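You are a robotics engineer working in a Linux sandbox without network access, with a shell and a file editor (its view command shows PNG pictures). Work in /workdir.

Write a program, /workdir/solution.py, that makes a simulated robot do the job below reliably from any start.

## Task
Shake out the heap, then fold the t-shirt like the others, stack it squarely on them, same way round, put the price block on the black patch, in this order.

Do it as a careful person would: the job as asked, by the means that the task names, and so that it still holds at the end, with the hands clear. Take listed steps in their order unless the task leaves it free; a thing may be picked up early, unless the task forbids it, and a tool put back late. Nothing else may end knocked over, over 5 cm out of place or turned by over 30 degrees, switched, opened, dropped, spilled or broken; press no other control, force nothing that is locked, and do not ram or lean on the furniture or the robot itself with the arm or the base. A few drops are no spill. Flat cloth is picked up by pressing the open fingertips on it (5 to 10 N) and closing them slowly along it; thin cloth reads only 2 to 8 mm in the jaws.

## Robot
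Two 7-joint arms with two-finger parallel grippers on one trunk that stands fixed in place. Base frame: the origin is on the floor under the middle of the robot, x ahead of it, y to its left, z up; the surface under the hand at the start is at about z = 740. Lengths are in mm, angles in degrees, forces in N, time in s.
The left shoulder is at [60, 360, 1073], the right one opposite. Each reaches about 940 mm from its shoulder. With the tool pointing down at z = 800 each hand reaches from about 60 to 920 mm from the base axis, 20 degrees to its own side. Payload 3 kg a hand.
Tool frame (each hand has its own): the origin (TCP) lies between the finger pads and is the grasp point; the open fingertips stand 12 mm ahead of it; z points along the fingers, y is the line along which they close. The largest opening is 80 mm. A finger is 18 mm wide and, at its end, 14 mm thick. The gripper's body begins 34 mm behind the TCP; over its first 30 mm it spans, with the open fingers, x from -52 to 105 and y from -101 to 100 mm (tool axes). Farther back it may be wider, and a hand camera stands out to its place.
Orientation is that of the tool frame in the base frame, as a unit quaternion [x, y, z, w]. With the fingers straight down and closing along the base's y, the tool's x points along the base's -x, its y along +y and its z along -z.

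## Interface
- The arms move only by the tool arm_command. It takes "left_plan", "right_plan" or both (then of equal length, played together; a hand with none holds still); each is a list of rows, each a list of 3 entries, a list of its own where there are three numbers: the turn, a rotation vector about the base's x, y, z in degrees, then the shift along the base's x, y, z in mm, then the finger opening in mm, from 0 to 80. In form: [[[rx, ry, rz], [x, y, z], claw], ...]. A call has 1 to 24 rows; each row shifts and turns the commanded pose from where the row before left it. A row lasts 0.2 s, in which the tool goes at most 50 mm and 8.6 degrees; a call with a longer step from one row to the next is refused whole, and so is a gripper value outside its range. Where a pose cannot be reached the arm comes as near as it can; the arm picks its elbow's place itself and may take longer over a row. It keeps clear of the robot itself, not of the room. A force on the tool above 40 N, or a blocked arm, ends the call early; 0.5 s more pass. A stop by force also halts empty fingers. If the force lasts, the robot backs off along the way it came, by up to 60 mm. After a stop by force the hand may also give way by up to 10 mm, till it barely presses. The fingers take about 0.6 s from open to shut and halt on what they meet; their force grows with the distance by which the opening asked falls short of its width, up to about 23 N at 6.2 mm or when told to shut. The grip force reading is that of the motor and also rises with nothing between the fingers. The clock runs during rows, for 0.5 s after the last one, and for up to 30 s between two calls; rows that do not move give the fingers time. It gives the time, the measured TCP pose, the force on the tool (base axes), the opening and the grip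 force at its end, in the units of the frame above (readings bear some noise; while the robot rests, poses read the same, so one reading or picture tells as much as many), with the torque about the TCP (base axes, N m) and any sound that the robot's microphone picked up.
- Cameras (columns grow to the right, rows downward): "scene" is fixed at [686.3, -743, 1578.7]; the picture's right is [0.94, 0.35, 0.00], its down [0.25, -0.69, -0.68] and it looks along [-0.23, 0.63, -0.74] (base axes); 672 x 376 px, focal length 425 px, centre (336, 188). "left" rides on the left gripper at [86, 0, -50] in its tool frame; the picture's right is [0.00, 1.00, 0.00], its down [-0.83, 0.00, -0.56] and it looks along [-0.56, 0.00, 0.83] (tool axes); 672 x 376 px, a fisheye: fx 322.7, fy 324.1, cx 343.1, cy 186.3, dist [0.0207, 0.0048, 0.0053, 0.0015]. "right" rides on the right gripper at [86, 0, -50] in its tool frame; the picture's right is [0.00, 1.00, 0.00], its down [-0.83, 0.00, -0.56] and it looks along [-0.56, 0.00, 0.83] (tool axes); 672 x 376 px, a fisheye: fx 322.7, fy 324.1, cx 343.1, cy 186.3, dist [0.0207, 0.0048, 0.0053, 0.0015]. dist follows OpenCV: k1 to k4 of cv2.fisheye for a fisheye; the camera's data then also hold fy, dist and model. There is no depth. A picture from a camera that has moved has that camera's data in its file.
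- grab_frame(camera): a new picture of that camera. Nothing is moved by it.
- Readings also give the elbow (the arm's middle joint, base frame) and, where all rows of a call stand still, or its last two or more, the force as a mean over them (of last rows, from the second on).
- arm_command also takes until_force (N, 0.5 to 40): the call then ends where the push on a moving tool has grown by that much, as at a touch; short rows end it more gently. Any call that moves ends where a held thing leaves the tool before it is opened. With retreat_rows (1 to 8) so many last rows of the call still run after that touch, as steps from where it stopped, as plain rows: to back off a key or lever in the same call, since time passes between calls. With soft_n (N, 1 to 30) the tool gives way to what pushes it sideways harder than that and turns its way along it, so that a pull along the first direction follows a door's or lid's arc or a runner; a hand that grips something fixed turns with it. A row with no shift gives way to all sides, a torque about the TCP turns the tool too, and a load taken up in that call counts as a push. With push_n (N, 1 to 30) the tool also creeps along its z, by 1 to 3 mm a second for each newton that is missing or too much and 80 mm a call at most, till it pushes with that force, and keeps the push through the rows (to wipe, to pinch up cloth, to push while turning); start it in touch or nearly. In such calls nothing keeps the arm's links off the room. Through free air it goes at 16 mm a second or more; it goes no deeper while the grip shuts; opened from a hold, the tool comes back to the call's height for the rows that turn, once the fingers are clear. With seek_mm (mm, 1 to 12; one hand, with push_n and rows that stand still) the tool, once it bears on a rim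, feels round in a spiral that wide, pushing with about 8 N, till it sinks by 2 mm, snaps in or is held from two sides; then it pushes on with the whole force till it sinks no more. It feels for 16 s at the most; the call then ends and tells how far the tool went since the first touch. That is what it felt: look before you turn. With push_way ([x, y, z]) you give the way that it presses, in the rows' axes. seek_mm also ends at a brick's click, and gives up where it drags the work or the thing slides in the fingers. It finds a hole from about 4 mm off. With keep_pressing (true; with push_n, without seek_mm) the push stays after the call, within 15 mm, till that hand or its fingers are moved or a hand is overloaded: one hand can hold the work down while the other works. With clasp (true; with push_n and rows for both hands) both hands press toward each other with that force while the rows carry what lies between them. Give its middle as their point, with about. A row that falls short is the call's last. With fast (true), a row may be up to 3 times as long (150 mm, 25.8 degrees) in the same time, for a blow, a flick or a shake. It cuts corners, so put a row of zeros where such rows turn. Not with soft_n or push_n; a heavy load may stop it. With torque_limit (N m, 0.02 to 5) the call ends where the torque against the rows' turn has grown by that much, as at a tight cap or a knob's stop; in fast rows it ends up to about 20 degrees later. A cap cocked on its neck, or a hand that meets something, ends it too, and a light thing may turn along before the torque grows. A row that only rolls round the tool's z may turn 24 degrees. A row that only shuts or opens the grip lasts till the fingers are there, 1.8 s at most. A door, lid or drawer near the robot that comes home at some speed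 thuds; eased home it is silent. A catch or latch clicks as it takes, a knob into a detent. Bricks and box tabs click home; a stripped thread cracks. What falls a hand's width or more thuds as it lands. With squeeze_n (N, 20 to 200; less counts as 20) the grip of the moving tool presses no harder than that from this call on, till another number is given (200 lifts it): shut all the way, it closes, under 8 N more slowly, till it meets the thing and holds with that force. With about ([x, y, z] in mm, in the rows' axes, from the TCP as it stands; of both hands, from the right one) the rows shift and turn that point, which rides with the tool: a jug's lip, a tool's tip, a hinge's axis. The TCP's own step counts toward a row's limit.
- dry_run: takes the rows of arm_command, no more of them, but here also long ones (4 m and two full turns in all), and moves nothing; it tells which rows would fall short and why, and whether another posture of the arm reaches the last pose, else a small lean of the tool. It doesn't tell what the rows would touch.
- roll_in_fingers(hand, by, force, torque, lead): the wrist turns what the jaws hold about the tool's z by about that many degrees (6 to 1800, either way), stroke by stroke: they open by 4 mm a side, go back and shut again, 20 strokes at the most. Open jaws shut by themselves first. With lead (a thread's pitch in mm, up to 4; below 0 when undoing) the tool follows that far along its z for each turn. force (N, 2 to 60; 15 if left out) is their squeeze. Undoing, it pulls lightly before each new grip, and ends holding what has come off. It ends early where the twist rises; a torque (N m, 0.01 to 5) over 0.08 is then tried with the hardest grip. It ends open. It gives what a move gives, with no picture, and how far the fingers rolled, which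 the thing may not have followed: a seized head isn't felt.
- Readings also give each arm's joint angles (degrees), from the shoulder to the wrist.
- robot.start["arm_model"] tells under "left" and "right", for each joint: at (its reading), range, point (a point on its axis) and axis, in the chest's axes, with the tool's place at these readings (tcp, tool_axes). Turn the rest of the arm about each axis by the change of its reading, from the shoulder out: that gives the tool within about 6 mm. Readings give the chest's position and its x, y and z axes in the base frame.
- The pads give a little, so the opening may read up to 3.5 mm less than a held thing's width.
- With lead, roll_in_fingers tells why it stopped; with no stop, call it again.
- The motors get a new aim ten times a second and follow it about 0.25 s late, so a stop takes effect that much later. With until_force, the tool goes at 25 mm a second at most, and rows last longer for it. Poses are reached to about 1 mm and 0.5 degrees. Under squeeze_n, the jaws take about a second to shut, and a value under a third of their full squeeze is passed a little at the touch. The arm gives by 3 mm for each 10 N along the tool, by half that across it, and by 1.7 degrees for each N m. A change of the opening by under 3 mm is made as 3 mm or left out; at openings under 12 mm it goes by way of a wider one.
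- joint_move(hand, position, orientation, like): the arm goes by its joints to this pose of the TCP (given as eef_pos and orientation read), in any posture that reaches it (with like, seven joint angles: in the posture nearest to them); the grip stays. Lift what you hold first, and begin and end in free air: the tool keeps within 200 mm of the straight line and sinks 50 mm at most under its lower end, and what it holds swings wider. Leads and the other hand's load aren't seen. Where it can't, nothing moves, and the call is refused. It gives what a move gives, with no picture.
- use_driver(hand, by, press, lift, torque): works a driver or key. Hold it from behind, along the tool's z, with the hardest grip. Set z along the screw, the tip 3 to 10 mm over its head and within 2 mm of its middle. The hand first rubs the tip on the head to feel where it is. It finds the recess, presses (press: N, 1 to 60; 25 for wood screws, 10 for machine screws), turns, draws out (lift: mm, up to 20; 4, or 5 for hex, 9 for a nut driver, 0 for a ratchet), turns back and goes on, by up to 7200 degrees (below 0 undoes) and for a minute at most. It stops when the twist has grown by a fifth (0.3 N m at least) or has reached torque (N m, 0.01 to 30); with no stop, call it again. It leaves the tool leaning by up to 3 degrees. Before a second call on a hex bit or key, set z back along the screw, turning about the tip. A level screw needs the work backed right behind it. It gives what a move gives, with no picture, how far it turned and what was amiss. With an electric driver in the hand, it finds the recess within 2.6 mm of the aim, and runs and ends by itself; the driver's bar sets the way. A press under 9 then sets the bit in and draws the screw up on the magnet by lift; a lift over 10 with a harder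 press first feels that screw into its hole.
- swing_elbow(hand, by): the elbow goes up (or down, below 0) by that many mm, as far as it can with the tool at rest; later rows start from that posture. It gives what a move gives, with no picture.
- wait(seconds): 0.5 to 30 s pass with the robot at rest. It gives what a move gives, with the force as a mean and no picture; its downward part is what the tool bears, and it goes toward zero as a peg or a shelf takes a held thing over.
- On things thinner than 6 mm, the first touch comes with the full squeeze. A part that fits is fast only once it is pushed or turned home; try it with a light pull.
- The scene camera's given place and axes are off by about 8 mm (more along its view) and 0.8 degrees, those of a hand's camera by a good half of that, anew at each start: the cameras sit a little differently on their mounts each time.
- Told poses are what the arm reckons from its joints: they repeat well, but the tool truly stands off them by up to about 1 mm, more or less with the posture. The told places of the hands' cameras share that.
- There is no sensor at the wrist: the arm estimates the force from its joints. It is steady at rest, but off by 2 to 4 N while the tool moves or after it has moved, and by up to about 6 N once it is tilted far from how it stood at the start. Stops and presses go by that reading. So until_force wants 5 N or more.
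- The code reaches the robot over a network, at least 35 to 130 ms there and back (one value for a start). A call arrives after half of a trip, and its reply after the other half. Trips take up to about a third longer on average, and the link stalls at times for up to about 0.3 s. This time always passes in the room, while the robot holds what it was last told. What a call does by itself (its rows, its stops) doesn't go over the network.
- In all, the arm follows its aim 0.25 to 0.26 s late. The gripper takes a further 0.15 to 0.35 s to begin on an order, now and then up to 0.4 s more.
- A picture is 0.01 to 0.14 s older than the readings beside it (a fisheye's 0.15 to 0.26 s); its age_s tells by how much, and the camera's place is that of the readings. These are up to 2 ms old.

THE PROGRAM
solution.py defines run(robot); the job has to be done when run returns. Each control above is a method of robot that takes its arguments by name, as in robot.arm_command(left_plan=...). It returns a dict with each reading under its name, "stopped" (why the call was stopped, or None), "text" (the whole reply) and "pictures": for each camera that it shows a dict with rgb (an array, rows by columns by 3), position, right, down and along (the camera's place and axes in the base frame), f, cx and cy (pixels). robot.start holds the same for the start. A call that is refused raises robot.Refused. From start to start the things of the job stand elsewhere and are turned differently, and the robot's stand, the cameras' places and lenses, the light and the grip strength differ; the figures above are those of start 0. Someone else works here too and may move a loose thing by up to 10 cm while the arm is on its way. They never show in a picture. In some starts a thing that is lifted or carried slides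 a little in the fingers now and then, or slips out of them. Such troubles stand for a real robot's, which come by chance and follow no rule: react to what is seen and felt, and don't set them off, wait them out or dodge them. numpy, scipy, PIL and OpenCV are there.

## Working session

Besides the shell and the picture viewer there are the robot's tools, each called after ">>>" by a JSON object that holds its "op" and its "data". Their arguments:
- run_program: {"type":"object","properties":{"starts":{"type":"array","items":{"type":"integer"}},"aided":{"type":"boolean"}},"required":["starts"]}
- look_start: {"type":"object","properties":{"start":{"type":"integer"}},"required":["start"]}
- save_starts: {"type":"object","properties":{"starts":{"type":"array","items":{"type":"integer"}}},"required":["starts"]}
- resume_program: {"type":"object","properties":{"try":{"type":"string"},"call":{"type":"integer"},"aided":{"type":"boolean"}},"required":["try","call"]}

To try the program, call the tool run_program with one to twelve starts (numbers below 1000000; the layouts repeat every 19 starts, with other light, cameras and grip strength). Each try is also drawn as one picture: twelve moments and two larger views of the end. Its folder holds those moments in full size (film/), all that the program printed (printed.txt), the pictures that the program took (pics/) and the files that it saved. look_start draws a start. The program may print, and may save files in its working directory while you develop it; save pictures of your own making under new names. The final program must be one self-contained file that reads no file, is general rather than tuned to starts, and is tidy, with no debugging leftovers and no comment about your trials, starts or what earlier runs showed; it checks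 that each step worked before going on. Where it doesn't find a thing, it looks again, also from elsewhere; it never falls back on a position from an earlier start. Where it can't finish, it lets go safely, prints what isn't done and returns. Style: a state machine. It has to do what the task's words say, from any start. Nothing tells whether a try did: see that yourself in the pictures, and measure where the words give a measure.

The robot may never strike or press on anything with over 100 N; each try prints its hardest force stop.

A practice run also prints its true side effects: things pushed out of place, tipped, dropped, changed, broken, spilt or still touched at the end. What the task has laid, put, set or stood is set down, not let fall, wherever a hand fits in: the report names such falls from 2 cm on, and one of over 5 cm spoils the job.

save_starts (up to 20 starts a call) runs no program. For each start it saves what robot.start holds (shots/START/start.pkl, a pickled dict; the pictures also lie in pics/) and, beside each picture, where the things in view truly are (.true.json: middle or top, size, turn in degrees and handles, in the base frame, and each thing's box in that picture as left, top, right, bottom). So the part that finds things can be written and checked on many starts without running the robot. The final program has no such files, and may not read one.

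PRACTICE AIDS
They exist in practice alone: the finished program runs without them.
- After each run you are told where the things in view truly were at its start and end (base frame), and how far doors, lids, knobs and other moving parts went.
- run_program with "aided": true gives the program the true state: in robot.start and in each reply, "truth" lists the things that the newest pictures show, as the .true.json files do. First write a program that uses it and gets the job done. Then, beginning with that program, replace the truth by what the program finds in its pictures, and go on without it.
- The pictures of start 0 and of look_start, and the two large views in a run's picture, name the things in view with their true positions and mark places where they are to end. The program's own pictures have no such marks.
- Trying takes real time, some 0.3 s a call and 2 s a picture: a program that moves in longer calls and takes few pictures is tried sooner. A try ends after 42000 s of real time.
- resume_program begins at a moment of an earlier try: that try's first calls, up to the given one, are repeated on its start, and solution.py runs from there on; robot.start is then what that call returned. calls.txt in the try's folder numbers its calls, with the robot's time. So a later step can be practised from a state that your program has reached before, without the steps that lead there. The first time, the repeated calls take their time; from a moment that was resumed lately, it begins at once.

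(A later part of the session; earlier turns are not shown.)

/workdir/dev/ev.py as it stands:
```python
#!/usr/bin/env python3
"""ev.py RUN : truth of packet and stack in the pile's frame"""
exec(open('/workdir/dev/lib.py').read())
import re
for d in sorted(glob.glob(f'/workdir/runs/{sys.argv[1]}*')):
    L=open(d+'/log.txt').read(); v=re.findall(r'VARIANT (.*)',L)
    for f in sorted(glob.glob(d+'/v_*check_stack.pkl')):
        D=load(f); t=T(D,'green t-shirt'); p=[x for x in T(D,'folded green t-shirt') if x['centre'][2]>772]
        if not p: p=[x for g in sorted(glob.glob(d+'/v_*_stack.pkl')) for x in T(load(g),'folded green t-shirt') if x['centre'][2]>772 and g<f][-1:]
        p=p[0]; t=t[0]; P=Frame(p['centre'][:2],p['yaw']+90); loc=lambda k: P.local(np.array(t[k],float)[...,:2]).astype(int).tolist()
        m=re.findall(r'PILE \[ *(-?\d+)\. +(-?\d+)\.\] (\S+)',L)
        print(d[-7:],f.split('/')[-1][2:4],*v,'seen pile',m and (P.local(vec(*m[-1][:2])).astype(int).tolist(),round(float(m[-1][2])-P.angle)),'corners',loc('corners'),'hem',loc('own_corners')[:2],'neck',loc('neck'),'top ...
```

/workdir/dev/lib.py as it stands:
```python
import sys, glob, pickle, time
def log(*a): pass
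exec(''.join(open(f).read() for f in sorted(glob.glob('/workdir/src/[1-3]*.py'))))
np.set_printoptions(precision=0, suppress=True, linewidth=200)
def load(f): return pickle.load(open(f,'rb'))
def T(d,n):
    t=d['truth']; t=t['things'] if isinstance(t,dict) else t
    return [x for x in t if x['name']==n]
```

```bash
cd /workdir; python3 dev/ev.py 039 | sed 's/, /,/g; s/seen pile //'; grep -H "^STACK\|^PACKET" runs/039*/log.txt | sed 's#runs/039_start##; s#/log.txt##' | awk '!s[$0]++' | cut -c1-90 | awk -F: '{a[$1]=a[$1] " | " $2} END{for(k in a) print k, a[k]}' | sed 's/PACKET \[[^]]*\]/P/g; s/fill //g; s/  */ /g' | sort | cut -c1-260; python3 dev/zoom.py /tmp/z.png 5 160 803 $(for s in 57 58 59 61 63 64 66 69 75; do ls runs/039_start$s/v_*check_stack.pkl | tail -1; done)
```

```text
start57 86 dabs ([3,-3],0) corners [[-83,95],[-89,-94],[81,-113],[90,93]] hem [[84,37],[75,-111]] neck [98,11] top 824 mid [-2,0]
start58 36 none ([3,1],1) corners [[-92,-99],[87,-110],[73,102],[-92,79]] hem [[84,47],[80,-110]] neck [93,-2] top 823 mid [-6,-7]
start59 37 dabs ([-3,0],0) corners [[-102,90],[-106,-95],[78,-76],[79,85]] hem [[67,65],[52,-50]] neck [82,10] top 822 mid [-20,1]
start61 34 dabs ([0,-2],1) corners [[-91,-91],[73,-112],[71,97],[-94,86]] hem [[81,54],[66,-114]] neck [94,-6] top 822 mid [-8,-6]
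start63 31 none ([-1,5],-1) corners [[-109,87],[-117,-87],[60,-100],[70,76]] hem [[53,66],[29,-75]] neck [73,-25] top 822 mid [-28,-5]
start64 42 none ([-2,0],0) corners [[-96,-88],[76,-80],[80,90],[-94,97]] hem [[74,67],[29,-78]] neck [84,-4] top 823 mid [-16,4]
start66 37 none ([-3,-4],0) corners [[-114,-89],[69,-95],[79,86],[-100,89]] hem [[67,53],[44,-79]] neck [81,10] top 825 mid [-21,-2]
start69 30 none ([-2,0],0) corners [[-88,97],[-98,-80],[54,-112],[74,95]] hem [[70,71],[57,-105]] neck [88,11] top 827 mid [-17,6]
start75 32 dabs ([0,-2],1) corners [[-99,-94],[70,-106],[82,78],[-98,86]] hem [[66,52],[55,-103]] neck [88,-3] top 824 mid [-13,-3]
57 | P 0 192 186 0.91 | P 0 192 186 0.91 | P 3 119 197 0.87 | P -8 186 196 0.91 | P -8 187 197 0.91 | P -8 187 196 0.91 | STACK [ -92. -107.] [101. 100.] print 2464 [-41. 7.]
58 | P -33 192 201 0.9 | P -32 192 201 0.91 | STACK [ -97. -109.] [99. 98.] print 2732 [-43. 3.]
59 | P 0 198 198 0.89 | P 0 196 198 0.9 | STACK [-115. -97.] [ 92. 101.] print 3620 [-71. 9.]
61 | P -29 188 188 0.91 | P -30 188 187 0.91 | STACK [-103. -108.] [97. 94.] print 4084 [-56. 4.]
63 | P 2 198 195 0.89 | P 2 198 195 0.89 | STACK [-121. -106.] [87. 95.] print 3072 [-72. -10.]
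64 | P -8 187 205 0.89 | P -8 188 204 0.89 | STACK [-108. -104.] [ 96. 106.] print 4048 [-67. 5.]
66 | P -25 196 188 0.87 | P -26 196 187 0.87 | STACK [-113. -98.] [86. 94.] print 4288 [-60. 15.]
68 | P 0 192 188 0.92 | P 0 192 186 0.93
69 | P 3 181 185 0.95 | P 3 183 185 0.94 | STACK [-109. -103.] [90. 99.] print 3336 [-65. 5.]
73 | P 11 194 186 0.92 | P 10 193 185 0.92
74 | P -25 192 207 0.89
75 | P -27 185 191 0.9 | P -27 185 192 0.9 | STACK [-103. -104.] [87. 92.] print 4092 [-53. 7.]
```

View /tmp/z.png

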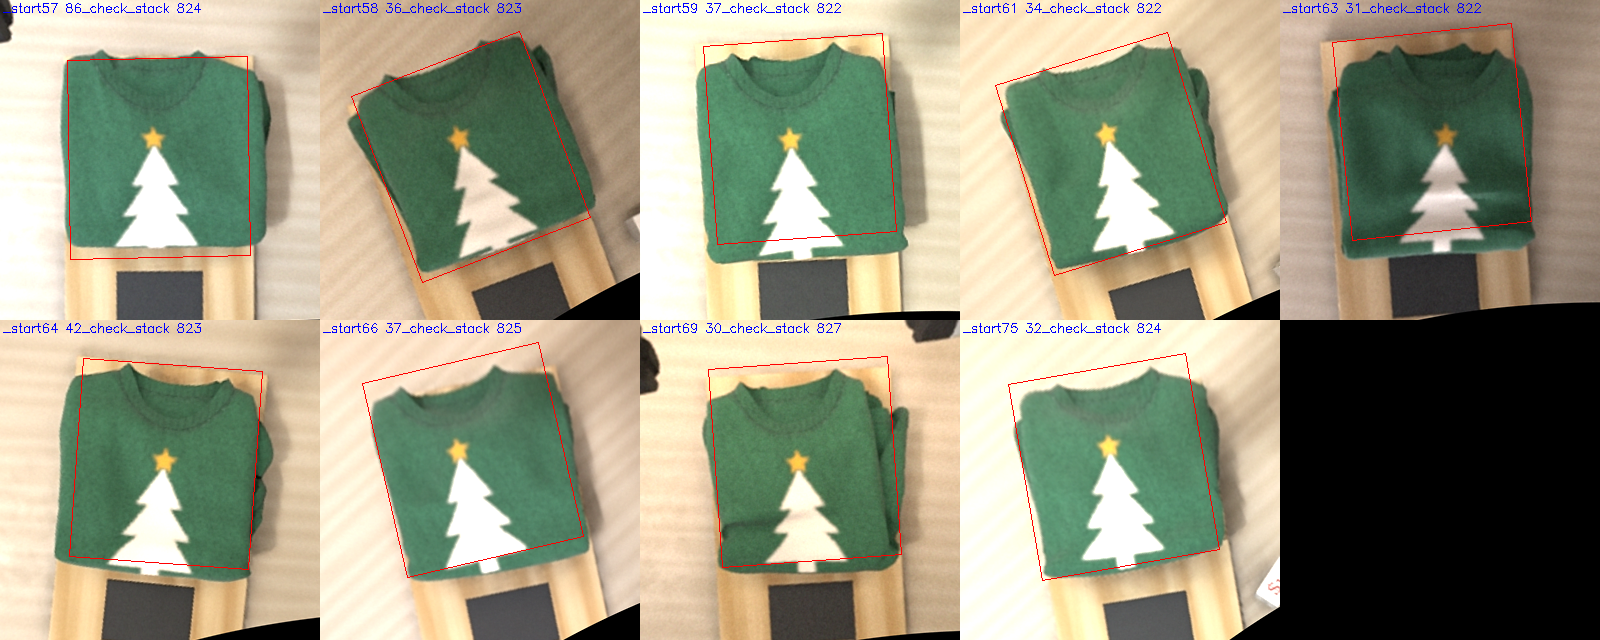

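```bash
cd /workdir && ls src dev && wc -l src/*
```

```text
dev:
b.sh
base.py
e1.py
e10.py
e11.py
e12.py
e13.py
e14.py
e15.py
e16.py
e17.py
e18.py
e19.py
e2.py
e20.py
e3.py
e4.py
e5.py
e6.py
e7.py
e8.py
e9.py
ev.py
fold.py
full.py
geo.py
hook.py
kin.py
layouts.pkl
lib.py
mk.sh
mont.py
old_50_job.py
res.sh
runner.py
show.sh
survey.py
unfold.py
v1.py
x1.py
x2.py
x3.py
x4.py
x5.py
zoom.py

src:
10_head.py
20_vision.py
30_plan.py
40_arms.py
50_job.py
  138 src/10_head.py
  268 src/20_vision.py
  120 src/30_plan.py
  148 src/40_arms.py
  597 src/50_job.py
 1271 total
```

```bash
cd /workdir && cat src/50_job.py
```

```text
# ---------------------------------------------------------------- the job

STEPS = ('shake out the heap', 'fold the t-shirt', 'stack it on the pile', 'put the price block on the patch')
MOST_VISITS = 18
MOST_FOLDINGS = 4
# The path of a fold, as (share of the way, share of the height).
ARC = ((.12, .48), (.3, .84), (.5, 1), (.7, .85), (.88, .5), (1, 0))
# How far the shirt hangs from two corners, and how far ahead of its middle these are laid.
BY_THE_CUFFS, BY_THE_HEM = (300, -125), (370, 182)
SLEEVE_FOLD = 97
HEM_TARGET = (173, 43)
HEM_COMB = 18
DABS = (165, 100, 35)
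SPLAY = 7       # hands that work side by side lean away from each other


class Job:
    """A state machine: each state looks, acts, and returns the state that comes next."""

    def __init__(self, robot):
        self.arms = Arms(robot)
        self.layout = None      # the table, the board's home and the block
        self.board = None       # where the board stands now
        self.work = None        # where the shirt is spread
        self.cloth = None       # the shirt as last seen
        self.shirt = None       # its middle, heading away from the collar
        self.grabs = {}         # for each hand, the corner that it takes next
        self.hanging = None     # how far the shirt hangs from these corners
        self.misses = []        # corners that were reached for and not lifted
        self.pile = None
        self.tucks = self.slides = 0
        self.done = 0           # how many of the STEPS are done
        self.given_up = False
        self.visits = Counter()
        self.after_trouble = {self.draw_out: self.check_spread, self.shake_out: self.check_spread,
                              self.fold_sleeves: self.check_spread, self.fold_side: self.check_strip,
                              self.press_sides: self.check_strip, self.fold_half: self.check_strip,
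                              self.stack: self.check_packet}

    def run(self, state):
        while state:
            self.visits[state] += 1
            if self.visits[state] <= MOST_VISITS:
                state = self.attempt(state)
            elif self.layout and not self.given_up:
                self.given_up, state = True, self.return_board
            else:
                break
        self.attempt(self.park)
        if self.layout and not self.board_is_home(40):
            print('Not done: slide the board back to its place')
        print('\n'.join('Not done: ' + step for step in STEPS[self.done:]) or 'Done')

    def attempt(self, state):
        try:
            return state()
        except (Trouble, self.arms.robot.Refused) as trouble:
            print(f'{state.__name__}: {trouble}')
            self.let_go()
            return self.after_trouble.get(state, state)

    def let_go(self):
        """Bring down what the hands hold, open them and lift them clear."""
        arms = self.arms
        holding = [hand for hand in HANDS if arms.reading[hand + '_gripper_force'] > 8]

        def carry_back():
            middle = np.mean([arms.position(hand) for hand in holding], axis=0)
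            if middle[2] > 880:
                arms.shift(holding, at(self.work.origin, min(middle[2], 1050)) - middle)
                arms.to({hand: Pose(at(arms.position(hand), 850), lean=UPRIGHT) for hand in holding}).go()

        def set_down():
            arms.to({hand: Pose(at(arms.position(hand), 762)) for hand in holding}, 4).go(until_force=8)
        for step in ([carry_back, set_down] if holding else []) + [lambda: arms.grip(holding, 70).go(), lambda: arms.rise(HANDS, 880).go()]:
            arms.forget()
            with suppress(Trouble, arms.robot.Refused):
                step()
        arms.forget()

    # -------- looking

    def resting(self, hand):
        """A pose out of the way of the other hand."""
        angle = SIDE[hand] * np.clip(5 + SIDE[hand] * self.work.origin[1] / 9, 0, 35) if self.work else 0
        return Pose(at(SHOULDER[hand][:2] + way(angle) * 420, 1020), angle, UPRIGHT, 80)

    def bring(self, hand, pose):
        """Gather the moves that take a hand to a pose in free air, and the other one out of its way."""
        return self.arms.rise(HANDS, 880).to({hand: pose, OTHER[hand]: self.resting(OTHER[hand])})

    def look(self, target, height, hand=None):
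        hand = hand or nearer_hand(target)
        self.bring(hand, looking(hand, target, height, self.layout)).go()
        self.arms.raise_elbows()
        return self.arms.picture(hand)

    def cloth_in(self, picture, near, z=TABLE_Z + 4):
        """The shirt in a picture, as against the pile."""
        view, camera = TopView(picture, near, z), picture.position
        at_pile_height = camera[:2] + (view.xy - camera[:2]) * (camera[2] - PILE_Z + 12) / (camera[2] - z)
        return Cloth(view, self.board.moved(PILE_ON_BOARD).distance(FOLDED, at_pile_height) > 25)

    def see_cloth(self, height, z=TABLE_Z + 4, hand=None):
        """Look at the shirt; if it is missing or cut off, look again from elsewhere."""
        near, places = self.shirt.origin, [self.work.point(*offset) for offset in ((0, 0), (0, 250), (0, -250), (200, 0))]
        for attempt in range(5):
            try:
                self.cloth = self.cloth_in(self.look(near, min(height + 50 * attempt, 580), hand), near, z)
            except Trouble:
                near, hand = places[attempt % 4], None
                continue
            near = self.cloth.centre
            if self.cloth.whole or attempt > 2:
                return self.cloth
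        raise Trouble('the shirt is not to be seen')

    def search(self, find, near, height, what):
        """Look for a thing at a place, then round it; once found, look straight at it."""
        for offset in ((0, 0), (120, 0), (0, 150), (0, -100), (200, 250)):
            place = near + offset
            found = find(self.look(place, height + (100 if any(offset) else 0), RIGHT), place)
            if found and (any(offset) or norm(found.origin - place) > 60):
                found = find(self.look(found.origin, height, RIGHT), found.origin)
            if found:
                return found
        raise Trouble(f'the {what} is not to be seen')

    def see_board(self):
        self.board = self.search(find_board, self.board.point(40), 380, 'board')
        return self.board

    def see_block(self):
        self.layout.block = self.search(self.block_in, self.layout.block.origin, 280, 'price block')
        return self.layout.block

    def block_in(self, picture, near):
        return find_block_on_board(picture, self.board) or find_block(picture, near)

    def see_packet(self):
        """The length and width of the folded shirt, or None if it is not folded neatly."""
        cloth = self.see_cloth(350, TABLE_Z + 16, RIGHT)
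        self.shirt, length, width = bounding_frame(cloth.points, self.shirt.angle)
        slack = 0 if self.visits[self.fold_sleeves] < MOST_FOLDINGS else 25
        log('PACKET', self.shirt.origin, round(self.shirt.angle), round(length), round(width), 'fill', round(cloth.area / length / width, 2))
        if abs(length - 200) < 25 + slack and abs(width - 183) < 24 + slack and cloth.area > (length - 16 - slack) * (width - 16):
            return length, width
        return None

    def see_pile(self, z):
        centre = self.board.point(PILE_ON_BOARD)
        view = TopView(self.look(centre, 380, RIGHT), centre, z, 220)
        return Cloth(view, self.board.distance(BOARD, view.xy) < 45)

    # -------- handling cloth

    def pinch(self, goals, z=752):
        """Press open fingertips on the cloth and shut them. goals are poses with level positions."""
        arms, low = self.arms, {}
        for hand, goal in goals.items():
            lean = reaching(hand, at(goal.position, z), goal.lean)
            drop = abs(lean @ way(goal.yaw + 90)) * (goal.opening / 2 + 6) + abs(lean @ way(goal.yaw)) * 6
            low[hand] = Pose(at(goal.position, z + math.radians(drop)), goal.yaw, lean, goal.opening)
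        arms.to({hand: lifted(pose, 110) for hand, pose in low.items()}).go()
        if not self.cloth.still_shows(arms.picture(hand), goal.position):
            raise Trouble('the shirt has moved')
        for above, pace in ((55, 45), (18, 12), (0, 5)):
            arms.to({hand: lifted(pose, above) for hand, pose in low.items()}, pace)
        arms.grip(goals, 0).go()
        self.check_hold(goals)

    def check_hold(self, hands):
        if any(self.arms.width(hand) < .8 for hand in hands):
            raise Trouble('the cloth is not in the fingers')

    def corner_pose(self, hand, corner, near_yaw, inward=None):
        """The pose for pinching a corner of the cloth, with the jaws closing along inward."""
        point = corner + 10 * self.cloth.inward(corner)
        inward = self.cloth.inward(corner) if inward is None else inward
        return Pose(point, jaw_yaw(inward, near_yaw), 3 * inward, 36)

    def pinch_corner(self, hand, corner, inward=None):
        goal = self.corner_pose(hand, corner, bearing(hand, corner) - 20 * SIDE[hand], inward)
        self.bring(hand, goal._replace(position=at(goal.position, 900)))
        self.pinch({hand: goal})

    def pinch_far_edge(self, frame, z, opening, splay):
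        """Pinch the far edge of folded cloth near both its ends. Returns a frame between the hands, and half their distance."""
        ahead, left = frame.local(self.cloth.points).T
        end = left[ahead > ahead.max() - 50]
        middle, half = (end.max() + end.min()) / 2, max(np.ptp(end) / 2 - 14, 68)
        goals = {}
        for hand, side in SIDE.items():
            across = middle + side * half
            edge = ahead[np.abs(left - across) < 12].max(initial=ahead.max() - 40)
            goals[hand] = Pose(frame.point(edge - 12, across), frame.angle - 90 * side,
                               -4 * frame.ahead - splay[hand] * side * frame.left, opening)
        self.arms.rise(HANDS, 900).to({hand: goal._replace(position=at(goal.position + 70 * SIDE[hand] * frame.left, 930))
                                       for hand, goal in goals.items()})
        self.pinch(goals, z)
        return Frame((goals[LEFT].position + goals[RIGHT].position) / 2, frame.angle), half

    def turn_over(self, targets, z, rise, comb):
        """Carry pinched cloth in an arc to level targets, tilting the fingers with it, and let it go there."""
        arms = self.arms
        starts = {hand: arms.aim[hand] for hand in targets}
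        onward = {hand: unit(targets[hand] - starts[hand].position[:2]) for hand in targets}
        for share, height in ARC:
            arms.to({hand: Pose(start.position + share * (at(targets[hand], z) - start.position)
                                + (0, 0, height * rise * norm(targets[hand] - start.position[:2]) / 2),
                                lean=start.lean - onward[hand] * share * (18 + start.lean @ onward[hand]))
                     for hand, start in starts.items()}, 35)
        arms.go()
        self.check_hold(targets)
        self.release({hand: at(comb * direction, 0) for hand, direction in onward.items()})

    def release(self, strokes, opening=20):
        """Open the fingers and stroke the pinched edge flat with them."""
        self.arms.grip(strokes, opening)
        goals = {}
        for hand, stroke in strokes.items():
            onward, lean = unit(stroke[:2]), self.arms.aim[hand].lean
            goals[hand] = Pose(self.arms.position(hand) + stroke, lean=lean - onward * (lean @ onward))
        self.arms.to(goals, 14).shift(strokes, vec(0, 0, 70)).go()

    # -------- moving the board

    def board_is_home(self, within):
        board, home = self.board, self.layout.home
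        return norm(board.point(BOARD_MIDDLE) - home.point(BOARD_MIDDLE)) < within and abs(wrap(board.angle - home.angle)) < within / 2

    def slide_board(self, goal, left_is_free):
        """Push the board by an edge where the right hand can get behind it, or else drag it."""
        board, turn = self.board, wrap(goal.angle - self.board.angle)
        ahead, left = Frame(board.point(BOARD_MIDDLE), board.angle + turn / 2).local(goal.point(BOARD_MIDDLE))
        side, pushing = np.sign(left), None
        if ahead > 2 * abs(left):
            def pushing(frame, clear):
                return upright_on(frame, BOARD[0] - 11 - clear, 0, TABLE_Z + 17)
        elif abs(left) > abs(ahead) and pushable(board) and pushable(goal) and (left > 0 or left_is_free):
            place = BOARD_MIDDLE + np.clip((400 * turn - side * BOARD[2] * ahead) / left, -60, 60)    # turns it as wanted

            def pushing(frame, clear):
                return Pose(at(frame.point(place, -side * (BOARD[2] + 11 + clear)), TABLE_Z + 17),
                            frame.angle - 90 * side, 18 * side * frame.left, 80)
        poses = between(board, goal)
        path = pushing and [pushing(board, 20)] + [pushing(poses[i], 0) for i in range(len(poses.angle))] + [pushing(goal, 20)]
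        log('SLIDE', board.origin, round(board.angle), '->', goal.origin, round(goal.angle), 'push' if path else 'drag')
        self.slides += 1
        if path and all(gap(Frame(pose.position[:2], pose.yaw), OPEN_FINGERS, self.layout.block, BLOCK) > 12 for pose in path):
            self.push_board(path)
        else:
            self.drag_board(goal, 15 if ahead > abs(left) else 21, -8 * side)
        self.board = goal

    def push_board(self, path):
        arms = self.arms
        self.bring(RIGHT, lifted(path[0], 140))
        arms.to({RIGHT: lifted(path[0], 60)}).to({RIGHT: lifted(path[0], 18)}).to({RIGHT: path[0]}, 5).to({RIGHT: path[1]}, 7)
        for pose in path[2:]:
            arms.to({RIGHT: pose}, 15)
        arms.to({RIGHT: lifted(path[-1], 125)}).go()

    def drag_board(self, goal, force, aside):
        """Press both fingertips on the black patch and draw the board along."""
        arms = self.arms
        start, end = (upright_on(frame, PRESS_ON_BOARD, aside, BOARD_Z + 10)._replace(opening=66) for frame in (self.board, goal))
        self.bring(RIGHT, lifted(start, 135))
        arms.to({RIGHT: lifted(start, 55)}).to({RIGHT: lifted(start, 22)}).to({RIGHT: lifted(start, 7)}, 5).to({RIGHT: start}, 2).go()
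        arms.grip([RIGHT], 66).grip([RIGHT], 66).grip([RIGHT], 66).go(push_n=15)
        arms.to({RIGHT: lifted(end, arms.position(RIGHT)[2] - start.position[2])}, 22).go(push_n=force)
        arms.to({RIGHT: lifted(end, 35)}).shift([RIGHT], at(-15 * goal.ahead, 90)).go()

    # -------- states: finding things and spreading the shirt

    def survey(self):
        arms, pictures = self.arms, []
        shift = 30 * (self.visits[self.survey] - 1) % 120
        for x, lean in ((440 + shift, UPRIGHT), (400 + shift, vec(-25, 0))):
            arms.to({hand: Pose(vec(x, 250 * SIDE[hand], 1200 - shift), 0, lean, 80) for hand in HANDS}).go()
            pictures += [arms.picture(hand) for hand in HANDS]
        middle = vec(600, -150)
        boards, blocks = ([found for found in (find(picture, middle, 640) for picture in pictures[::-1]) if found]
< truncated lines 285-324 >
...rs out between the hands, if both are in reach."""
        self.grabs, self.hanging = dict(zip(HANDS, sorted(corners, key=lambda corner: -corner @ self.work.left))), hanging
        return (all(330 < span(hand, corner) < 850 for hand, corner in self.grabs.items())
                and unit(self.grabs[LEFT] - self.grabs[RIGHT]) @ self.work.left > .45 and self.fresh_grabs())

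    def take_one(self):
        """Choose a corner that sticks out, best that of a cuff."""
        cloth = self.cloth
        cuffs = cloth.cuff_corners()

        def merit(corner):
            point, bluntness = corner
            is_cuff = any(norm(point - cuff) < 5 for cuff in cuffs)
            reach = span(nearer_hand(point), point)
            return (norm(point - cloth.centre) - 200 * bluntness + 50 * is_cuff - 3 * max(0, reach - 800, 330 - reach)
                    - 3 * max(0, 15 - self.layout.on_table(point)))
        for point, _ in sorted(cloth.corners(.5), key=merit, reverse=True):
            self.grabs = {LEFT if 330 < span(LEFT, point) < 830 else RIGHT: point}
            if self.fresh_grabs():
                return self.draw_out
        raise Trouble('the shirt shows no corner to take')

    def fresh_grabs(self):
        """Whether the chosen corners have not been missed too often."""
        return all(sum(norm(corner - missed) < 15 for missed in self.misses) < 2 for corner in self.grabs.values())

    def turn_face_down(self, hem):
        """The shirt lies face up: have one hand draw it out by the cuff on the other hand's side."""
        cuffs = {hand: self.cloth.tip(-SIDE[hand] * hem.left - .4 * hem.ahead) for hand in HANDS}
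        hand = min(HANDS, key=lambda hand: span(hand, cuffs[hand]))
        self.grabs = {hand: cuffs[hand]}
        return self.draw_out if self.fresh_grabs() else self.take_one()

    def draw_out(self):
        """Draw the shirt out by one corner, take its far end with the other hand, and shake it."""
        arms, work, [(hand, corner)] = self.arms, self.work, self.grabs.items()
        other, side = OTHER[hand], SIDE[hand]
        self.misses.append(corner)
        self.pinch_corner(hand, corner)
        arms.to({hand: Pose(at(corner * .8 + work.point(20, -130 * side) * .2, 980), lean=UPRIGHT)})
        free = self.layout.in_the_open(work.moved(20, -125 * side), 25)
        for point, z in ((free.point(0, 25 * side), 1080), (free.point(0, 25 * side), 1230), (free.point(0, -25 * side), 1190),
                         (work.point(20, -70 * side), 1080), (work.point(20, 210 * side), 830), (work.point(20, 270 * side), 790)):
            arms.to({hand: Pose(at(point, z), work.angle - 50 * side, UPRIGHT)})
        arms.to({other: looking(other, work.point(20, -130 * side), 350, self.layout)}).go()
        self.shirt = work
        self.check_hold([hand])
        self.cloth = self.cloth_in(arms.picture(other), work.origin)
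        tip = self.cloth.tip(-work.left * side)
        if not 260 < norm(tip - arms.position(hand)[:2]) < 500:
            raise Trouble('the shirt is not drawn out')
        self.pinch({other: self.corner_pose(other, tip, work.angle + 45 * side)})
        return self.shake_and_lay(BY_THE_CUFFS)

    def shake_out(self):
        """Take the shirt by two corners and shake it."""
        work = self.work
        goals = {hand: self.corner_pose(hand, corner, work.angle - 30 * SIDE[hand]) for hand, corner in self.grabs.items()}
        self.misses += self.grabs.values()
        self.arms.to({hand: goal._replace(position=at(goal.position + SIDE[hand] * 50 * work.left, 950)) for hand, goal in goals.items()})
        self.pinch(goals)
        return self.shake_and_lay(self.hanging)

    def shake_and_lay(self, hanging):
        """Stretch the cloth between the hands, shake it, and lay it by drawing it over the table."""
        arms, work, (length, end) = self.arms, self.work, hanging
        across = (arms.position(LEFT) - arms.position(RIGHT))[:2]
        turn, half, onward = wrap(work.angle + 90 - heading(across)), norm(across) / 2, np.sign(end)
        yaws = {hand: work.angle + side * np.clip(side * (arms.aim[hand].yaw + turn - work.angle), -90, 45) for hand, side in SIDE.items()}

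        def both(frame, z):
            return {hand: Pose(at(frame.point(0, side * half), z), yaws[hand], UPRIGHT) for hand, side in SIDE.items()}
        top, free = TABLE_Z + length + 12, self.layout.in_the_open(work, half)
        self.shirt, self.misses = work, []
        arms.rise(HANDS, 900).to(both(free, 1060)).to(both(free, top + 50)).go()
        self.check_hold(HANDS)
        for _ in range(2):
            arms.to(both(free, top + 120), 140).grip(HANDS, 0).to(both(free, top + 40), 140).grip(HANDS, 0)
        arms.go(fast=True)
        self.check_hold(HANDS)
        for back, z in ((length + 35, top + 10), (length - 15, top - 80), (70, 800), (0, 768)):
            arms.to(both(work.moved(end - onward * back), z))
        arms.go()
        self.release({hand: at(12 * onward * work.ahead, 7) for hand in HANDS}, 40)
        return self.check_spread

    # -------- states: folding

    def fold_sleeves(self):
        """Turn each sleeve over the back, which takes the side of the shirt along."""
        shirt, cloth = self.shirt, self.cloth
        ahead, left = shirt.local(cloth.points).T
        for hand, side in SIDE.items():
            index = np.argmax(np.where(ahead < 15, side * left - .3 * ahead, -1e3))
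            self.pinch_corner(hand, cloth.points[index], -side * shirt.left)
            a, b = shirt.local(self.arms.position(hand)[:2])
            self.turn_over({hand: shirt.point(a - 5, 2 * SLEEVE_FOLD * side - b)}, 767, .9, 28)
        self.tucks = 0
        return self.check_strip

    def check_strip(self):
        """With the sleeves in, see whether a corner of the hem still sticks out."""
        cloth = self.see_cloth(450, TABLE_Z + 7)
        self.shirt, width = cloth.fit_strip(self.shirt)
        ahead, left = self.shirt.local(cloth.points).T
        log('STRIP', self.shirt.origin, round(self.shirt.angle, 1), round(width), [(a, *[int(x) for x in cloth.sides(self.shirt, a)]) for a in range(-150, 200, 45)], round(ahead.max()))
        if not (158 < width < 204 and 140 < ahead.max() < 225 and np.abs(left[ahead < 0]).max() < 112) or self.tucks > 4:
            return self.check_spread
        for side in (1, -1):
            index = np.argmax(np.where(ahead > 45, side * left + .2 * ahead, -1e3))
            if side * left[index] > 106:
                self.grabs = {nearer_hand(cloth.points[index]): cloth.points[index]}
                return self.fold_side
        return self.press_sides

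    def fold_side(self):
        shirt, [(hand, corner)] = self.shirt, self.grabs.items()
        side = np.sign(shirt.local(corner)[1])
        self.tucks += 1
        self.pinch_corner(hand, corner, -side * shirt.left)
        self.turn_over({hand: shirt.point(HEM_TARGET[0], side * HEM_TARGET[1])}, 764, .75, HEM_COMB)
        return self.check_strip

    def press_sides(self):
        """Crease the long folds with the fingertips, so that they stay shut when the shirt is lifted."""
        arms, shirt = self.arms, self.shirt

        def both(ahead, z, apart=67):
            left, right = self.cloth.sides(shirt, ahead)
            half = max((left - right) / 2 - 10, apart)
            return {hand: Pose(at(shirt.point(ahead, (left + right) / 2 + side * half), z), shirt.angle - 90 * side,
                               -SPLAY * side * shirt.left, 22)
                    for hand, side in SIDE.items()}
        end = shirt.local(self.cloth.points)[:, 0].max()
        if DABS:
            arms.rise(HANDS, 900).to(both(end - DABS[0], 930, 150)).to(both(end - DABS[0], 815))
        for back in DABS:
            arms.to(both(end - back, 785)).to(both(end - back, 768)).to(both(end - back, 754), 7).grip(HANDS, 22).to(both(end - back, 785))
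        arms.go()
        return self.fold_half

    def fold_half(self):
        """Bring the hem up to the collar."""
        shirt = self.shirt
        self.tucks += 1
        _, half = self.pinch_far_edge(shirt, 753, 36, {LEFT: SPLAY, RIGHT: SPLAY})
        self.turn_over({hand: shirt.point(-149, side * max(half - 3, 68)) for hand, side in SIDE.items()}, 772, .85, 28)
        self.shirt = shirt.moved(-95)
        return self.check_packet

    def check_packet(self):
        if not self.see_packet():
            return self.check_spread if self.board_is_home(30) else self.take_off
        self.done, self.slides = 2, 0
        if not self.visits[self.fetch_board]:
            self.layout.home = self.see_board()
        self.see_block()
        return self.fetch_board

    # -------- states: stacking

    def fetch_board(self):
        """Slide the board, stop by stop, to where both hands reach the pile."""
        self.see_board()
        margin = self.layout.stacking_margin(self.board, self.shirt)
        log('BOARD', self.board.origin, round(self.board.angle, 1), round(margin), round(gap(self.board, BOARD, self.shirt, FOLDED)), round(gap(self.board, BOARD, self.layout.block, BLOCK)))
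        if margin > -3 - 3 * self.slides:
            return self.stack
        self.slide_board(self.layout.toward_stand(self.board, self.shirt), False)
        return self.fetch_board

    def stack(self):
        """Lift the folded shirt by its fold with both hands, and draw it onto the pile from beyond."""
        arms = self.arms
        pile = self.pile = bounding_frame(self.see_pile(PILE_Z - 12).points, self.board.angle)[0]
        log('PILE', self.pile.origin, round(self.pile.angle, 1))
        size = self.see_packet()
        if not size:
            return self.take_off
        fold, half = self.pinch_far_edge(self.shirt, 755, 40, {LEFT: SPLAY, RIGHT: 0})      # the pile is on the right

        def both(frame, ahead, z, tilt=0):
            return {hand: Pose(at(frame.point(ahead, side * (half + 2)), z), frame.angle - 90 * side,
                               frame.ahead * tilt - SPLAY * side * frame.left)
                    for hand, side in SIDE.items()}
        for back, z in ((20, 830), (60, 895), (120, 945), (150, 1020)):
            arms.to(both(fold, -back, z), 30)
        arms.to(both(pile, 40, 1025, 15), 30).to(both(pile, 120, 1015, 30), 20).go()
        self.check_hold(HANDS)
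        arms.robot.grab_frame(camera='scene')
        for ahead, z in ((120, 965), (60, 918), (0, 872), (-55, 832), (13 - size[0] / 2, 814)):
            arms.to(both(pile, ahead, z, 30), 20)
        arms.go()
        self.release({hand: at(-15 * pile.ahead, 8) for hand in HANDS})
        return self.check_stack

    def check_stack(self):
        """Go on if nothing overhangs the pile and the print lies where it does on the others."""
        cloth, pile = self.see_pile(PILE_Z + 12), self.pile
        overhang = (np.abs(pile.local(cloth.points)) - FOLDED[1:]).max()
        print_at = pile.local(cloth.view.xy[cloth.print].mean(0)) if cloth.print_area > 1200 else vec(999, 999)
        log('STACK', pile.local(cloth.points).min(0), pile.local(cloth.points).max(0), 'print', cloth.print_area, print_at)
        if overhang > 24 or abs(print_at[0] + 52) > 28 or abs(print_at[1]) > 25:
            return self.take_off
        self.done, self.slides = 3, 0
        return self.return_board

    def take_off(self):
        """Carry a badly laid shirt back to the work place, to begin again."""
        arms, work = self.arms, self.work
        point = self.see_board().point(PILE_ON_BOARD)
        with suppress(Trouble):
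            between_them = (point + work.origin) / 2
            cloth = self.cloth_in(self.look(between_them, 520, RIGHT), between_them)
            point = cloth.view.xy[np.unravel_index(np.argmax(ndi.distance_transform_edt(cloth.mask)), cloth.mask.shape)]
        self.done, self.slides, self.shirt = 0, 0, work
        self.bring(RIGHT, Pose(at(point, 890), bearing(RIGHT, point) + 90, UPRIGHT, 56)).go()
        arms.to({RIGHT: Pose(at(point, 752))}, 4).go(until_force=8)
        arms.grip([RIGHT], 36).grip([RIGHT], 18).grip([RIGHT], 0).go(push_n=8)
        arms.to({RIGHT: Pose(at(point, 1060))}).go()
        self.check_hold([RIGHT])
        arms.to({RIGHT: Pose(at(work.point(20), 1060))}).to({RIGHT: Pose(at(work.point(20), 830))}).grip([RIGHT], 60).go()
        return self.return_board

    def return_board(self):
        self.see_board()
        log('HOME', self.layout.home.local(self.board.point(BOARD_MIDDLE)) - (120, 0), round(self.board.angle - self.layout.home.angle, 1))
        if not self.board_is_home(min(20 + 2 * self.slides, 36)):
            self.slide_board(self.layout.route(self.board, self.layout.home, None)[0], True)
            return self.return_board
        return None if self.given_up else self.place_block if self.done == 3 else self.check_spread

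    # -------- states: the price block

    def place_block(self):
        """Take the block by its ends and carry it low onto the patch."""
        arms, board, block = self.arms, self.board, self.see_block()
        yaw, spot = jaw_yaw(block.ahead, board.angle), board.moved(-3)
        tilt = max(norm(reaching(RIGHT, at(point, 765), UPRIGHT)) for point in (block.origin, spot.origin))
        arms.to({RIGHT: Pose(at(block.origin, 890), yaw, -tilt * way(yaw), 80)}).go()
        foot = BOARD_Z if board.distance(BOARD, block.origin) < 0 else TABLE_Z
        if not price_shows(arms.picture(RIGHT), block.origin, foot + BLOCK_HEIGHT):
            raise Trouble('the price block has moved')
        arms.to({RIGHT: Pose(at(block.origin, foot + 70))}).to({RIGHT: Pose(at(block.origin, foot + 20))}, 9).grip([RIGHT], 40).go()
        self.check_block_held()
        arms.to({RIGHT: Pose(at(block.origin, BOARD_Z + 30))}, 12)
        arms.to({RIGHT: Pose(at(spot.origin, BOARD_Z + 30), board.angle, -tilt * board.ahead)}, 25).go()
        self.check_block_held()
        arms.shift([RIGHT], vec(0, 0, -14), 3).go(until_force=6)
        arms.grip([RIGHT], 72).shift([RIGHT], vec(0, 0, 90), 30).go()
        self.layout.block = spot.moved(turn=90)
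        return self.check_block

    def check_block_held(self):
        if not 44 < self.arms.width(RIGHT) < 54:
            raise Trouble('the price block is not in the fingers')

    def check_block(self):
        block = self.see_block()
        self.board = find_board(self.arms.picture(RIGHT), self.board.origin) or self.board
        log('BLOCK', self.board.local(block.origin), round(wrap(block.angle - self.board.angle, 180)))
        if max(self.board.distance(PATCH, corner) for corner in block.corners(BLOCK)) > 3:
            return self.place_block
        self.done = 4
        self.look(self.board.point(150), 300, RIGHT)
        return None

    def park(self):
        self.arms.rise(HANDS, 880).to({hand: self.resting(hand) for hand in HANDS}).go()


def run(robot):
    job = Job(robot)
    job.run(job.survey)
```

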